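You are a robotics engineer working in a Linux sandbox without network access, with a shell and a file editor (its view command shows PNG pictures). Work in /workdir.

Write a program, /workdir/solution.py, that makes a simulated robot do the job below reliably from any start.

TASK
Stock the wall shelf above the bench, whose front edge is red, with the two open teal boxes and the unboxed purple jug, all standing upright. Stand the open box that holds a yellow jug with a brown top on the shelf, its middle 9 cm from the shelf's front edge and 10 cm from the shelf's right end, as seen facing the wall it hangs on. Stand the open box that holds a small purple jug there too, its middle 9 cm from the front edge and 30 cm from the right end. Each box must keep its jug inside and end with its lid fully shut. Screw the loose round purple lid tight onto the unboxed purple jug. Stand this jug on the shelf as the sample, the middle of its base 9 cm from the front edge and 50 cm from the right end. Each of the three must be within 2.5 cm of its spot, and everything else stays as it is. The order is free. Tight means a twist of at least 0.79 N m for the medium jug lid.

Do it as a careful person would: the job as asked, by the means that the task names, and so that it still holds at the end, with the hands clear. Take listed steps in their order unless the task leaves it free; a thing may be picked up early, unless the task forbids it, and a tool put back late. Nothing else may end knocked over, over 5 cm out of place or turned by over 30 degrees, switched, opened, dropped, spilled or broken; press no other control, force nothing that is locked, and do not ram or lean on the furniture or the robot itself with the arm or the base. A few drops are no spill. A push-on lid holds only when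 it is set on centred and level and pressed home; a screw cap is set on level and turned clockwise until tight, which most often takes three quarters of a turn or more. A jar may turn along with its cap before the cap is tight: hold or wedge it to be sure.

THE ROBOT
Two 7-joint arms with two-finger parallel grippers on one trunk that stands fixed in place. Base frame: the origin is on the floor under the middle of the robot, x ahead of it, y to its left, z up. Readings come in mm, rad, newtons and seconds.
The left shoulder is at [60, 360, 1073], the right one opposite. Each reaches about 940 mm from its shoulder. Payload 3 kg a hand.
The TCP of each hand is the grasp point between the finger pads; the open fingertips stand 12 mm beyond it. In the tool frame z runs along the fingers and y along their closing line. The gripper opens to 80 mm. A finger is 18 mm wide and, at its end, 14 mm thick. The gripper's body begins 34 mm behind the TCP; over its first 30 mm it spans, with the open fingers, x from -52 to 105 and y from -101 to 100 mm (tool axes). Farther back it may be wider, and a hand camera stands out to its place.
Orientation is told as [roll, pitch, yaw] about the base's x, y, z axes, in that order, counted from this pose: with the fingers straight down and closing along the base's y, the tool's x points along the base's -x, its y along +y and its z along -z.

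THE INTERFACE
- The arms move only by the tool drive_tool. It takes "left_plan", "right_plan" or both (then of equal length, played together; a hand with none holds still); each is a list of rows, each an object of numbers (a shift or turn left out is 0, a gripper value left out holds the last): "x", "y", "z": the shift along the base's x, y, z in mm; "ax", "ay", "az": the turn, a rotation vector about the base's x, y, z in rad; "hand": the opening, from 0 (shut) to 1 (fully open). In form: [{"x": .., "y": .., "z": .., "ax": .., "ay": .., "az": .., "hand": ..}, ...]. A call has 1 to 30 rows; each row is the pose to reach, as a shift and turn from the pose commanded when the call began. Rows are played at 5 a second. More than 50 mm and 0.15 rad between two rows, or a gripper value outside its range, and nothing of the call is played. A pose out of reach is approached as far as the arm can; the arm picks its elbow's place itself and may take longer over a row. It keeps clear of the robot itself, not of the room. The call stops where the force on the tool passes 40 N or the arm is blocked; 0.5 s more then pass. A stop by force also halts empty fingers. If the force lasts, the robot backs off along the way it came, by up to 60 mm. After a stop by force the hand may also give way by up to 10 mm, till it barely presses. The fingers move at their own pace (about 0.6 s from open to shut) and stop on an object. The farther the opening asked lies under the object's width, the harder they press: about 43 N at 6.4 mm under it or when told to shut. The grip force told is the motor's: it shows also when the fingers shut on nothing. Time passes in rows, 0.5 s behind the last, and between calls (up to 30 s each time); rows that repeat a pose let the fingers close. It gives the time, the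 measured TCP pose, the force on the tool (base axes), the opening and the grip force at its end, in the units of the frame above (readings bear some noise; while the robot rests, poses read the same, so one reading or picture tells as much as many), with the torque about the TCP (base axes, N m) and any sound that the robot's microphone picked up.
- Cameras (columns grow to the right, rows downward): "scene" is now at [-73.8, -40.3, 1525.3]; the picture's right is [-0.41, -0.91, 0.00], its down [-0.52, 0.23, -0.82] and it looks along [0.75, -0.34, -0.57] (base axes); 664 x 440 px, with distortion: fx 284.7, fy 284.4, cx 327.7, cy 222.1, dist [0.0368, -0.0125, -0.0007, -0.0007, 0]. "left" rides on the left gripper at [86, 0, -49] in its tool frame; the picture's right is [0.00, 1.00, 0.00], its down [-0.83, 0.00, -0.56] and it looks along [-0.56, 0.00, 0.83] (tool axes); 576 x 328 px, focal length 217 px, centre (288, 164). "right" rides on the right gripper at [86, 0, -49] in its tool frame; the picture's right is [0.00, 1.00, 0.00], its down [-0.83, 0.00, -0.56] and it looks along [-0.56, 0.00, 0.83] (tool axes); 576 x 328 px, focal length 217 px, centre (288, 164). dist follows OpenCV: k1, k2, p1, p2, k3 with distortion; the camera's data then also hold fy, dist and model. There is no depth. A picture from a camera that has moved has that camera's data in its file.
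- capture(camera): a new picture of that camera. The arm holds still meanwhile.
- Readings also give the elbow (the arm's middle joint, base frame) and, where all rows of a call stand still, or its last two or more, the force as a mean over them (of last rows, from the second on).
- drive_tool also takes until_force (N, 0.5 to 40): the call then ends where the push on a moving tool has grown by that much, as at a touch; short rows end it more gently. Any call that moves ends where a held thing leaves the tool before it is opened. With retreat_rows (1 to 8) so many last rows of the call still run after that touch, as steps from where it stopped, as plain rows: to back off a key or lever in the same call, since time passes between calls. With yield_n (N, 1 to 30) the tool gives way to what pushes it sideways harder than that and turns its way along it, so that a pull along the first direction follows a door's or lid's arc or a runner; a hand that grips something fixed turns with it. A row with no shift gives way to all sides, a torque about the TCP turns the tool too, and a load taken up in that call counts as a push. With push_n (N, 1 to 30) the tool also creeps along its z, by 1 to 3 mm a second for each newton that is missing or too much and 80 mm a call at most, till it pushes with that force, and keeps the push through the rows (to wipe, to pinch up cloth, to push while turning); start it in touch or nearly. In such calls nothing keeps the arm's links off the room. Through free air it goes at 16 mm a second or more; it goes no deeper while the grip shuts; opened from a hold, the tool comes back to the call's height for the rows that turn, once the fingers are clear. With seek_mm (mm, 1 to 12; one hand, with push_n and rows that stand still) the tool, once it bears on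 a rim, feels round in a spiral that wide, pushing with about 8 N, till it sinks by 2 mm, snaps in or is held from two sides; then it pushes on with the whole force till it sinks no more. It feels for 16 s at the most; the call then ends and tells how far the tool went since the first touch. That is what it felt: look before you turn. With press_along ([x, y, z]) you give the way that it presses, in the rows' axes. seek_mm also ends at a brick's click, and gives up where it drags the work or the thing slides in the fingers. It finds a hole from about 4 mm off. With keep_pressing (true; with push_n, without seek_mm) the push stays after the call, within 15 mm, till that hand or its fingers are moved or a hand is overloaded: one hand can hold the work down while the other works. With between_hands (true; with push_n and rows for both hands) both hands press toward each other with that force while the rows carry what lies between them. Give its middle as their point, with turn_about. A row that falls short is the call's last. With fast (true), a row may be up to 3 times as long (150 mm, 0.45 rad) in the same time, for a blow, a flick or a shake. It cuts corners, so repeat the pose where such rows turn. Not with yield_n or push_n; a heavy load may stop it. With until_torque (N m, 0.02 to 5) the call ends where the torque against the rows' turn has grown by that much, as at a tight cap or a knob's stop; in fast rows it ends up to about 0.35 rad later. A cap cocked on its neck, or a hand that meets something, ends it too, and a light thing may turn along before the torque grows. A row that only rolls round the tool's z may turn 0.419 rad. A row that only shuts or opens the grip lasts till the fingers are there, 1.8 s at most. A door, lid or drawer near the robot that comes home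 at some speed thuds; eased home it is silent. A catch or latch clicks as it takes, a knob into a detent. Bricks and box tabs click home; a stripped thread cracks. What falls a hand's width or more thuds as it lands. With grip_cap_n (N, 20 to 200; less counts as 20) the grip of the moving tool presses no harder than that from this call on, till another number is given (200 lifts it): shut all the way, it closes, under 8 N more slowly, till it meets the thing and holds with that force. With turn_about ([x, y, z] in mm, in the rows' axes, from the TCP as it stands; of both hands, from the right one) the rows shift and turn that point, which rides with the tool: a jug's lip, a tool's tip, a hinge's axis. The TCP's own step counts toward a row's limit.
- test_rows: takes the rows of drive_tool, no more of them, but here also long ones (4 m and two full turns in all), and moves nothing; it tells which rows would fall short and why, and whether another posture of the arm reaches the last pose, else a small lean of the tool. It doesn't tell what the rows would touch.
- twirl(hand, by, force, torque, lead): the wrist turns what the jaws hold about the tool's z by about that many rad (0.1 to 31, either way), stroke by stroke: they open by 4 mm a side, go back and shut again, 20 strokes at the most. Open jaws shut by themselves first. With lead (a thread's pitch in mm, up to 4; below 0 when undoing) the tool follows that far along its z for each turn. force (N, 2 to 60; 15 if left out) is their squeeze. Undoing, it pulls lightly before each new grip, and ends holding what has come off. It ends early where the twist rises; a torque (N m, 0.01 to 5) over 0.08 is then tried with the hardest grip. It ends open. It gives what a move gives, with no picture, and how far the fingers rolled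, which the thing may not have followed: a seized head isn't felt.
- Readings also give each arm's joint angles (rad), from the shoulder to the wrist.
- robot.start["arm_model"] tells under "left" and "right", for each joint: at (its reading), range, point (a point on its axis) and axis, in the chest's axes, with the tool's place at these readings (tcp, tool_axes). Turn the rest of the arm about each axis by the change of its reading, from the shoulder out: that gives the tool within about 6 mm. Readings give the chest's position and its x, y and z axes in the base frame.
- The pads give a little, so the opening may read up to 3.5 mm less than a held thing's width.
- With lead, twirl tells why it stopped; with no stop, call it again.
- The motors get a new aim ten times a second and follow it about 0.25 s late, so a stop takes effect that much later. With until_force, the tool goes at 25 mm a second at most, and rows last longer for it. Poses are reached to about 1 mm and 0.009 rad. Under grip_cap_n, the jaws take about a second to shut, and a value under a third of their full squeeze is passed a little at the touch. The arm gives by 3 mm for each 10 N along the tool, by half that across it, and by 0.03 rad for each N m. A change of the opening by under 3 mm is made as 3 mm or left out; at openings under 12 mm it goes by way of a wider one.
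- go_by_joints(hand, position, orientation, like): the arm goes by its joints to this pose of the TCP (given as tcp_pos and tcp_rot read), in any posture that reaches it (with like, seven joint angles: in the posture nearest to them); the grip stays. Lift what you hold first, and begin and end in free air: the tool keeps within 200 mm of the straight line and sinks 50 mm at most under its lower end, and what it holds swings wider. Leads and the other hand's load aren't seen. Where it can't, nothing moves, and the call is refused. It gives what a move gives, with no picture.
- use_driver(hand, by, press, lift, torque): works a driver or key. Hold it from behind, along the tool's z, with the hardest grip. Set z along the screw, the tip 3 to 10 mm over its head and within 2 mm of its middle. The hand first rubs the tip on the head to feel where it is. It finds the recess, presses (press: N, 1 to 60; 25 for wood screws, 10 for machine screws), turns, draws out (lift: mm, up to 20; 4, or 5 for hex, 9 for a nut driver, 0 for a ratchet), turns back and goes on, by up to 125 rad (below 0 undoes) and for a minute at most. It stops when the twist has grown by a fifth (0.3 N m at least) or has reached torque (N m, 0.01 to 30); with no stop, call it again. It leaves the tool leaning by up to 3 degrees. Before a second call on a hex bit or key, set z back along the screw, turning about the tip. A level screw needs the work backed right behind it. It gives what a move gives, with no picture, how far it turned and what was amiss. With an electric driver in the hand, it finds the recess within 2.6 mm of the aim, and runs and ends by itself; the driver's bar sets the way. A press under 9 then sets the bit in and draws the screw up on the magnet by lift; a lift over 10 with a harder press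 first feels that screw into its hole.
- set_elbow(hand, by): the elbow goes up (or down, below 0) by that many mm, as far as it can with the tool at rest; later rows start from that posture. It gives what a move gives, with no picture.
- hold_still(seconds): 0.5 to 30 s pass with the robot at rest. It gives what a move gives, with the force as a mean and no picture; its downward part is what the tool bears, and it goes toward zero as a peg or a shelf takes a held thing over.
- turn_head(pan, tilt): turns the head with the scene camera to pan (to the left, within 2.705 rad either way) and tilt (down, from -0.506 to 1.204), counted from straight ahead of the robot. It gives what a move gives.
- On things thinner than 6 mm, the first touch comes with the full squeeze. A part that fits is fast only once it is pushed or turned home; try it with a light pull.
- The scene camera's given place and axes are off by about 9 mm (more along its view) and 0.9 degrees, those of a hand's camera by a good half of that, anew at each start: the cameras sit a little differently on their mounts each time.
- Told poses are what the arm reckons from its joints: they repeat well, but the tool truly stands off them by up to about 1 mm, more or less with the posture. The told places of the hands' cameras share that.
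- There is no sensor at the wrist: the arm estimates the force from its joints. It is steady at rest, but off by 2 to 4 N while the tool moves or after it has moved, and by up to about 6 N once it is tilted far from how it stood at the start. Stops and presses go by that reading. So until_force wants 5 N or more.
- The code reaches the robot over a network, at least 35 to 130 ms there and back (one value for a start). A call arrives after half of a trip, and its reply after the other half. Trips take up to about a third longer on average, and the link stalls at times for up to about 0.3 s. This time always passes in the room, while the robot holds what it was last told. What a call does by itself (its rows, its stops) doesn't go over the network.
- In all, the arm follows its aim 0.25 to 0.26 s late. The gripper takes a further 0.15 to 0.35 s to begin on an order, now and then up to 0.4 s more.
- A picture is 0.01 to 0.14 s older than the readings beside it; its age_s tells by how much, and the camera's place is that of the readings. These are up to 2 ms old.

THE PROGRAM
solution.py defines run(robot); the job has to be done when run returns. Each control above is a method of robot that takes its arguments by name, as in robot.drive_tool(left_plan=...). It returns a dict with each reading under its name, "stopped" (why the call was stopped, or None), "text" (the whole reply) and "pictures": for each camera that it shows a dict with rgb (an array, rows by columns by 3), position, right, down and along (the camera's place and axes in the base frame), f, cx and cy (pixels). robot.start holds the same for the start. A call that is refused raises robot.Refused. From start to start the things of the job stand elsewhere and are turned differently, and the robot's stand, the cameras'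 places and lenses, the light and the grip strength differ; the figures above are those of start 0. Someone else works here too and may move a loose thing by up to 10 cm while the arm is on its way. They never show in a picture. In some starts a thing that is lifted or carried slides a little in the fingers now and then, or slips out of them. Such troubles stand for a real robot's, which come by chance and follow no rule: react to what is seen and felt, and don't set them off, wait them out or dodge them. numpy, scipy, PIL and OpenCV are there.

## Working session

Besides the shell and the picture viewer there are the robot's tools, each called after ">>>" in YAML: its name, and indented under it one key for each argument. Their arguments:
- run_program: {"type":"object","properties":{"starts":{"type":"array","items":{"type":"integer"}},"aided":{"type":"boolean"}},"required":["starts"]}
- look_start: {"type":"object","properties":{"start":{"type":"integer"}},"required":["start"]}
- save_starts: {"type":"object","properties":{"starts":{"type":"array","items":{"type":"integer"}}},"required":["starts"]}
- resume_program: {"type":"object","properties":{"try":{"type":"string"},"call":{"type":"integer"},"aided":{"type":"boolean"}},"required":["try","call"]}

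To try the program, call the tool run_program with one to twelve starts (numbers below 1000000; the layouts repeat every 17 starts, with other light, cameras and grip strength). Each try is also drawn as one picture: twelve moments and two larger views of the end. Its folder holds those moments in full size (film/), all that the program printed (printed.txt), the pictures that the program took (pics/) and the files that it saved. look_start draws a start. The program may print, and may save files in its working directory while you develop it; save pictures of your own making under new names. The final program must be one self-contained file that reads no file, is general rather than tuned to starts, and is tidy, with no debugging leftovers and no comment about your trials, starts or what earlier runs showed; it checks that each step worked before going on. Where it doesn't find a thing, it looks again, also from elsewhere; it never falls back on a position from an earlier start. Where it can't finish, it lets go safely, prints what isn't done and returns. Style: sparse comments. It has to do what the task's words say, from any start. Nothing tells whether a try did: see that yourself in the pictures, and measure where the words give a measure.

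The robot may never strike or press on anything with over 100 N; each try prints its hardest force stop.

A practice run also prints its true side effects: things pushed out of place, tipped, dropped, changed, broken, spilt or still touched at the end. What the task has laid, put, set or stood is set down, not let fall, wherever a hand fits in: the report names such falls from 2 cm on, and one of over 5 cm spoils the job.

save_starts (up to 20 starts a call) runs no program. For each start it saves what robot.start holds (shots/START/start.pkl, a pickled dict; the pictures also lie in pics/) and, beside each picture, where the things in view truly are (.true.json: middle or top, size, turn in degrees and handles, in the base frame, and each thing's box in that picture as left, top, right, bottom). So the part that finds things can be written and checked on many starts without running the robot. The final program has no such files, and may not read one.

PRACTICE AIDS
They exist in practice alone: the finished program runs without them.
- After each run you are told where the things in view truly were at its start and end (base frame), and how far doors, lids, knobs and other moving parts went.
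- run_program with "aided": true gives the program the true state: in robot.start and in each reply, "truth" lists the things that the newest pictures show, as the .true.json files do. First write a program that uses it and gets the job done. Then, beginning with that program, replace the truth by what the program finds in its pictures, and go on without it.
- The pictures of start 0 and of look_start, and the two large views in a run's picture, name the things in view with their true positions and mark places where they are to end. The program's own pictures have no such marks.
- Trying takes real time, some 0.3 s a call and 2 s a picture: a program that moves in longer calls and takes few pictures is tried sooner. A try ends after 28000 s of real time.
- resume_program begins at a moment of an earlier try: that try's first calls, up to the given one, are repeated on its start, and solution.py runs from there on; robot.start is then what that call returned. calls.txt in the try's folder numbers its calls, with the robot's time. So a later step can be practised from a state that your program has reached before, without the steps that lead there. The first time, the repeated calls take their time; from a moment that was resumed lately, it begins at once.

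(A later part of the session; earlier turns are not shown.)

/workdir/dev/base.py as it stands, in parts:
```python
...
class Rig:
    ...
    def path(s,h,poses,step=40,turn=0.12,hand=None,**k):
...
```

View /workdir/dev/slip115.png

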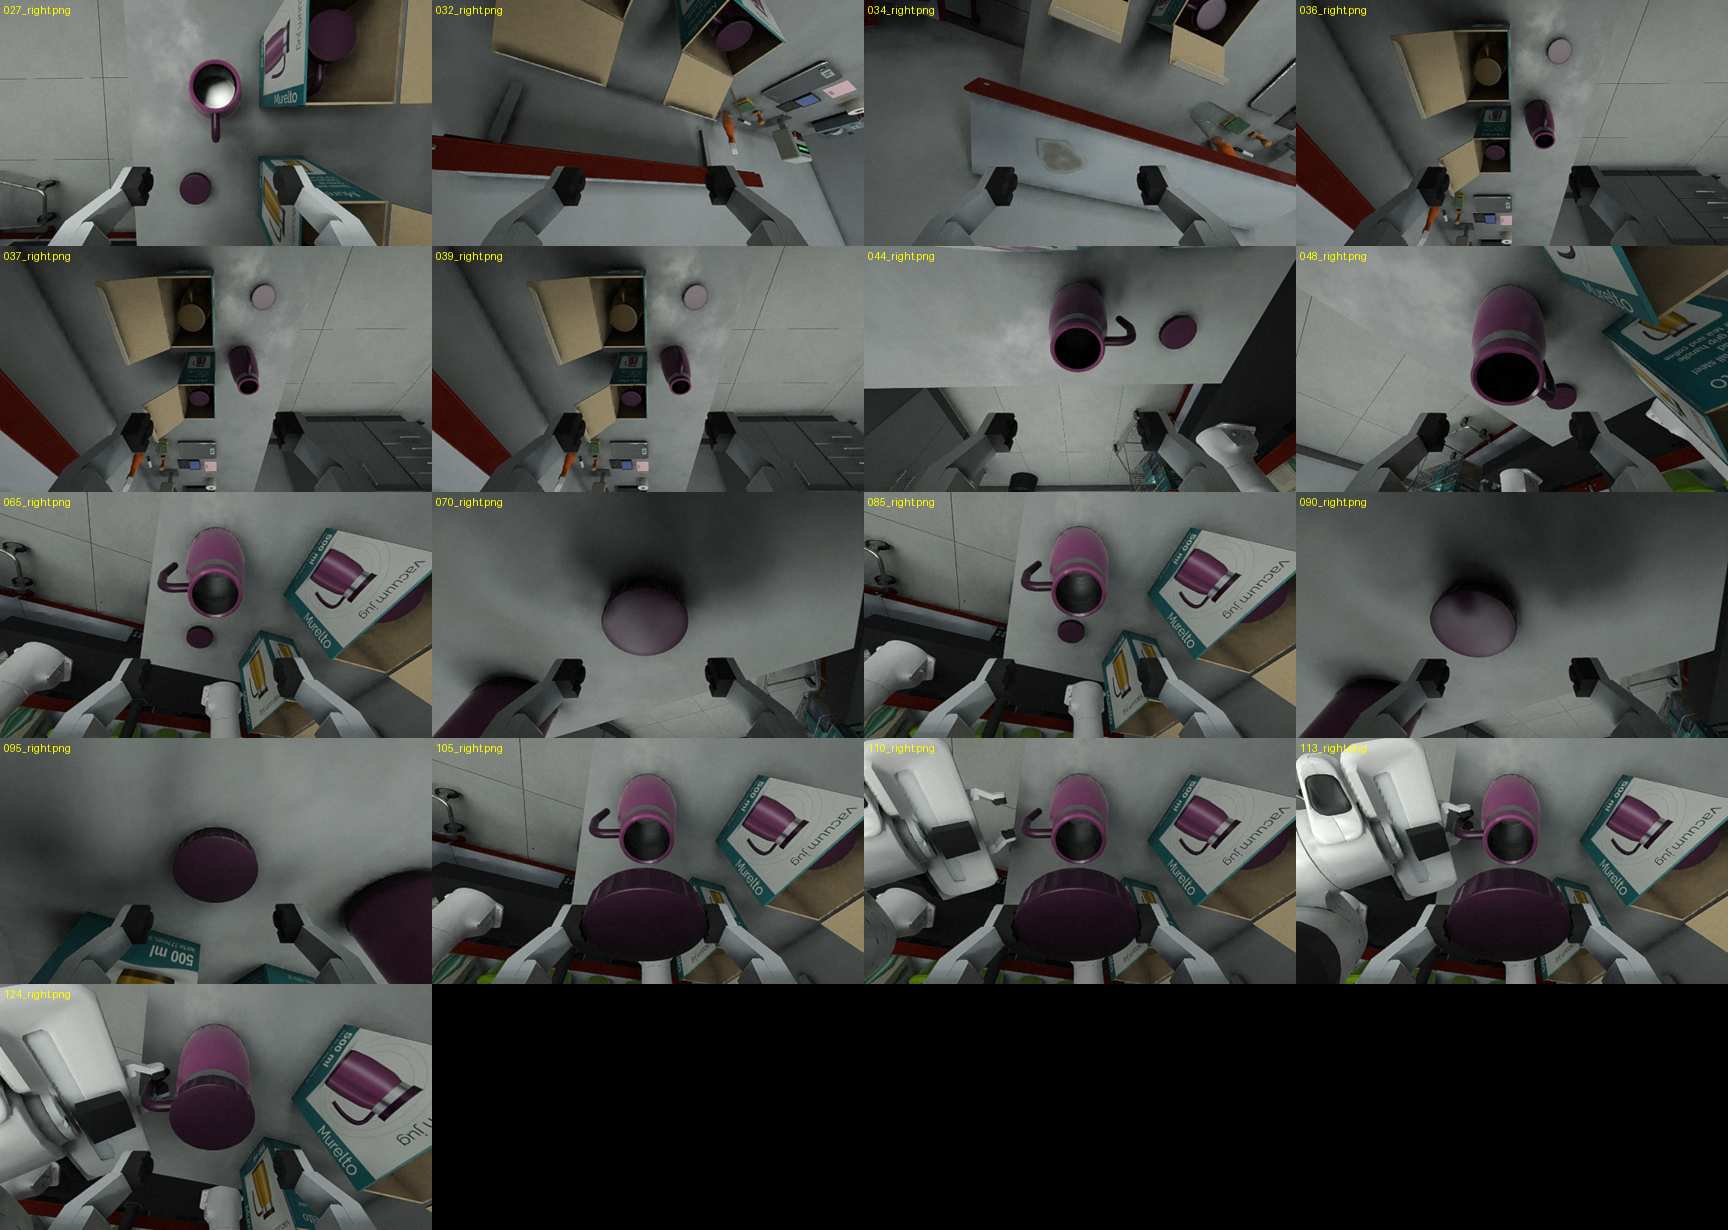

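```bash
cd /workdir && python3 - <<'E'
from PIL import Image, ImageDraw
import glob, os
W,H=320,182
rs=sorted(glob.glob('runs/022_*'))
im=Image.new('RGB',(6*W,6*H))
for k,r in enumerate(rs):
    fs=sorted(glob.glob(r+'/pics/*_right.png'))
    for j,f in enumerate([fs[-9],fs[-5],fs[-1]]):
        p=Image.open(f).convert('RGB').resize((W,H)); ImageDraw.Draw(p).text((4,4),r[9:]+' '+os.path.basename(f)[:3],fill=(255,255,0))
        im.paste(p,(((k%2)*3+j)*W,(k//2)*H))
im.save('dev/ends022.png')
E
python3 -m py_compile solution.py && grep -n "open(\|truth\|pickle\|import os" solution.py; rm -rf __pycache__
```

```text
(no output)
```

View /workdir/dev/ends022.png

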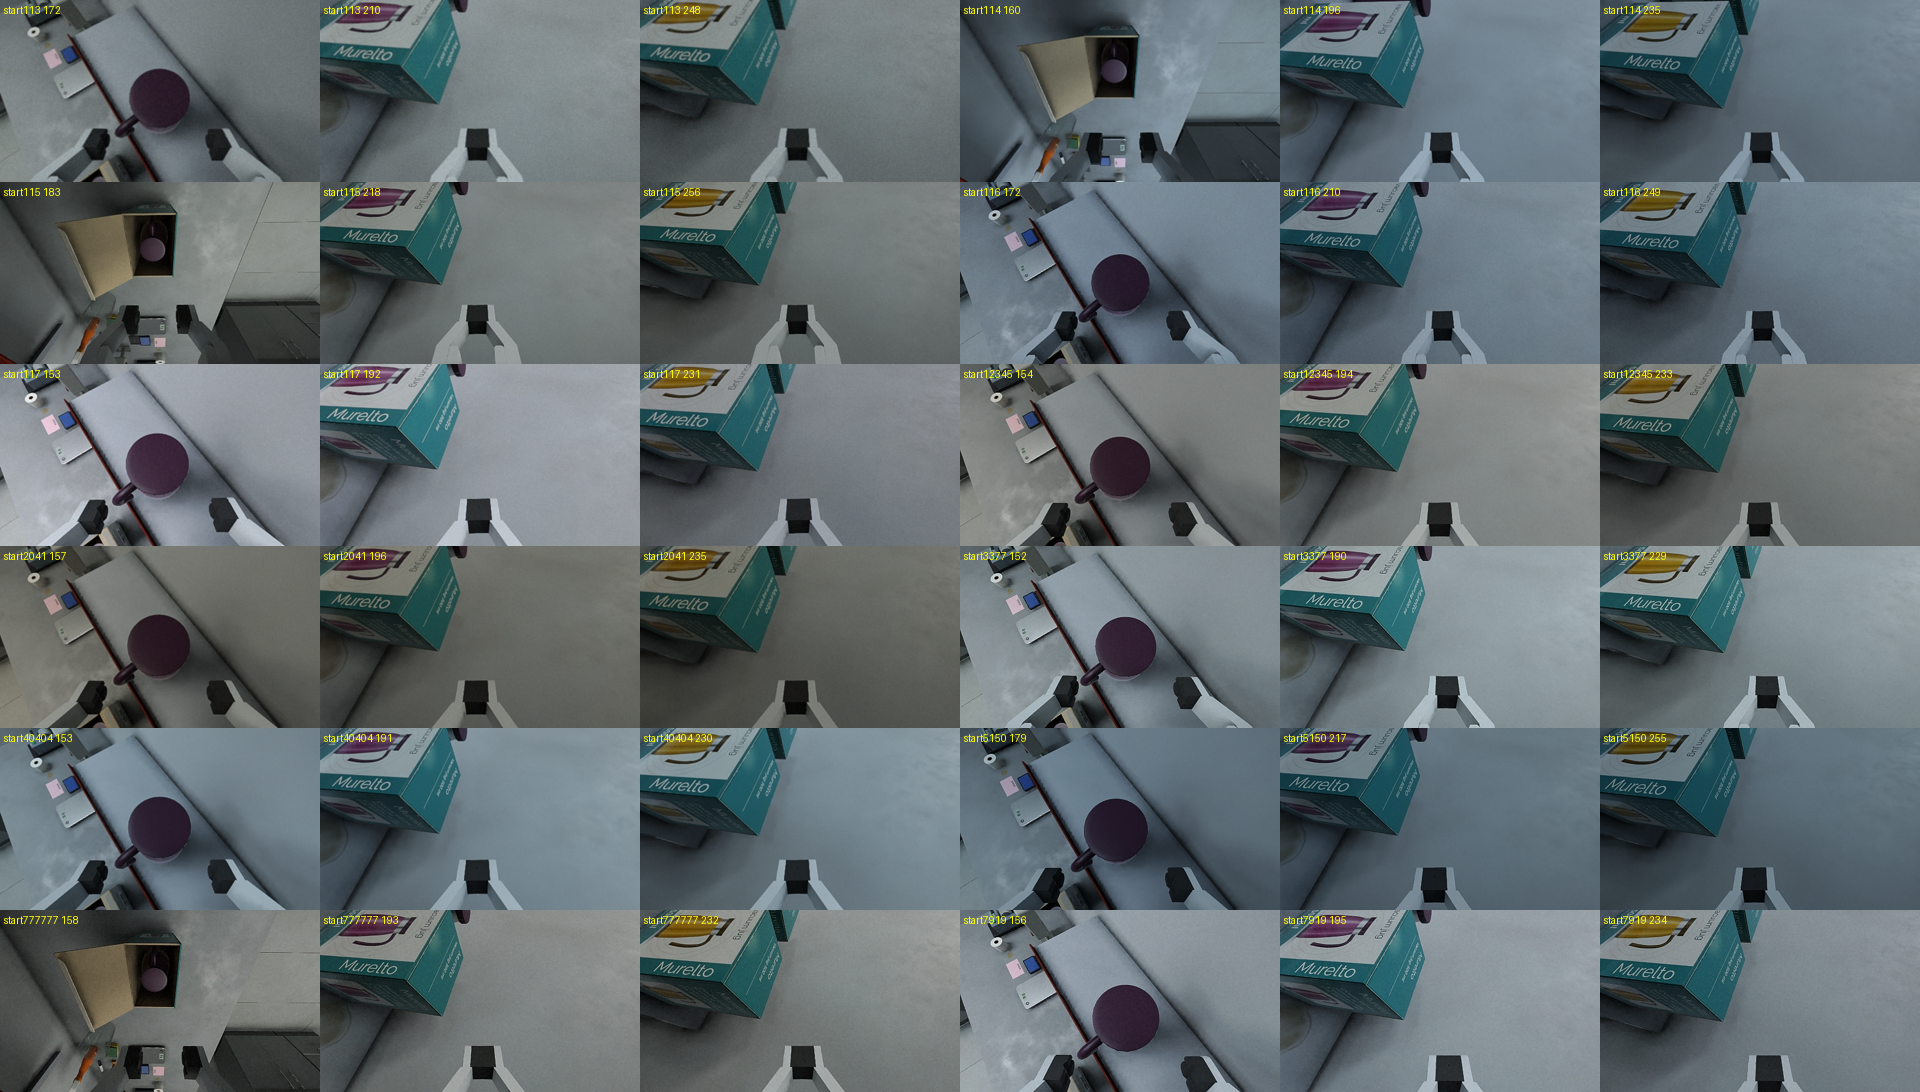

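```bash
cd /workdir && python3 - <<'E'
from PIL import Image, ImageDraw
im=Image.new('RGB',(3*576,328))
for j,(s,n) in enumerate([(114,155),(115,178),(777777,153)]):
    p=Image.open(f'runs/022_start{s}/pics/{n:03d}_right.png').convert('RGB').resize((576,328)); ImageDraw.Draw(p).text((4,4),str(s),fill=(255,255,0)); im.paste(p,(j*576,0))
im.save('dev/ends022b.png')
E
cmp solution.py dev/final_v1.py && echo final
```

```text
final
```

View /workdir/dev/ends022b.png

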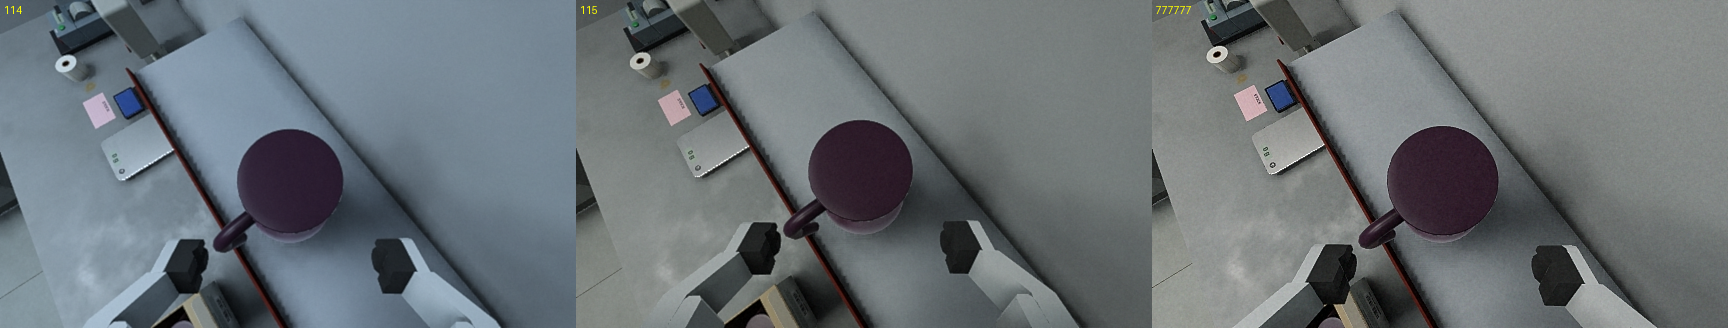

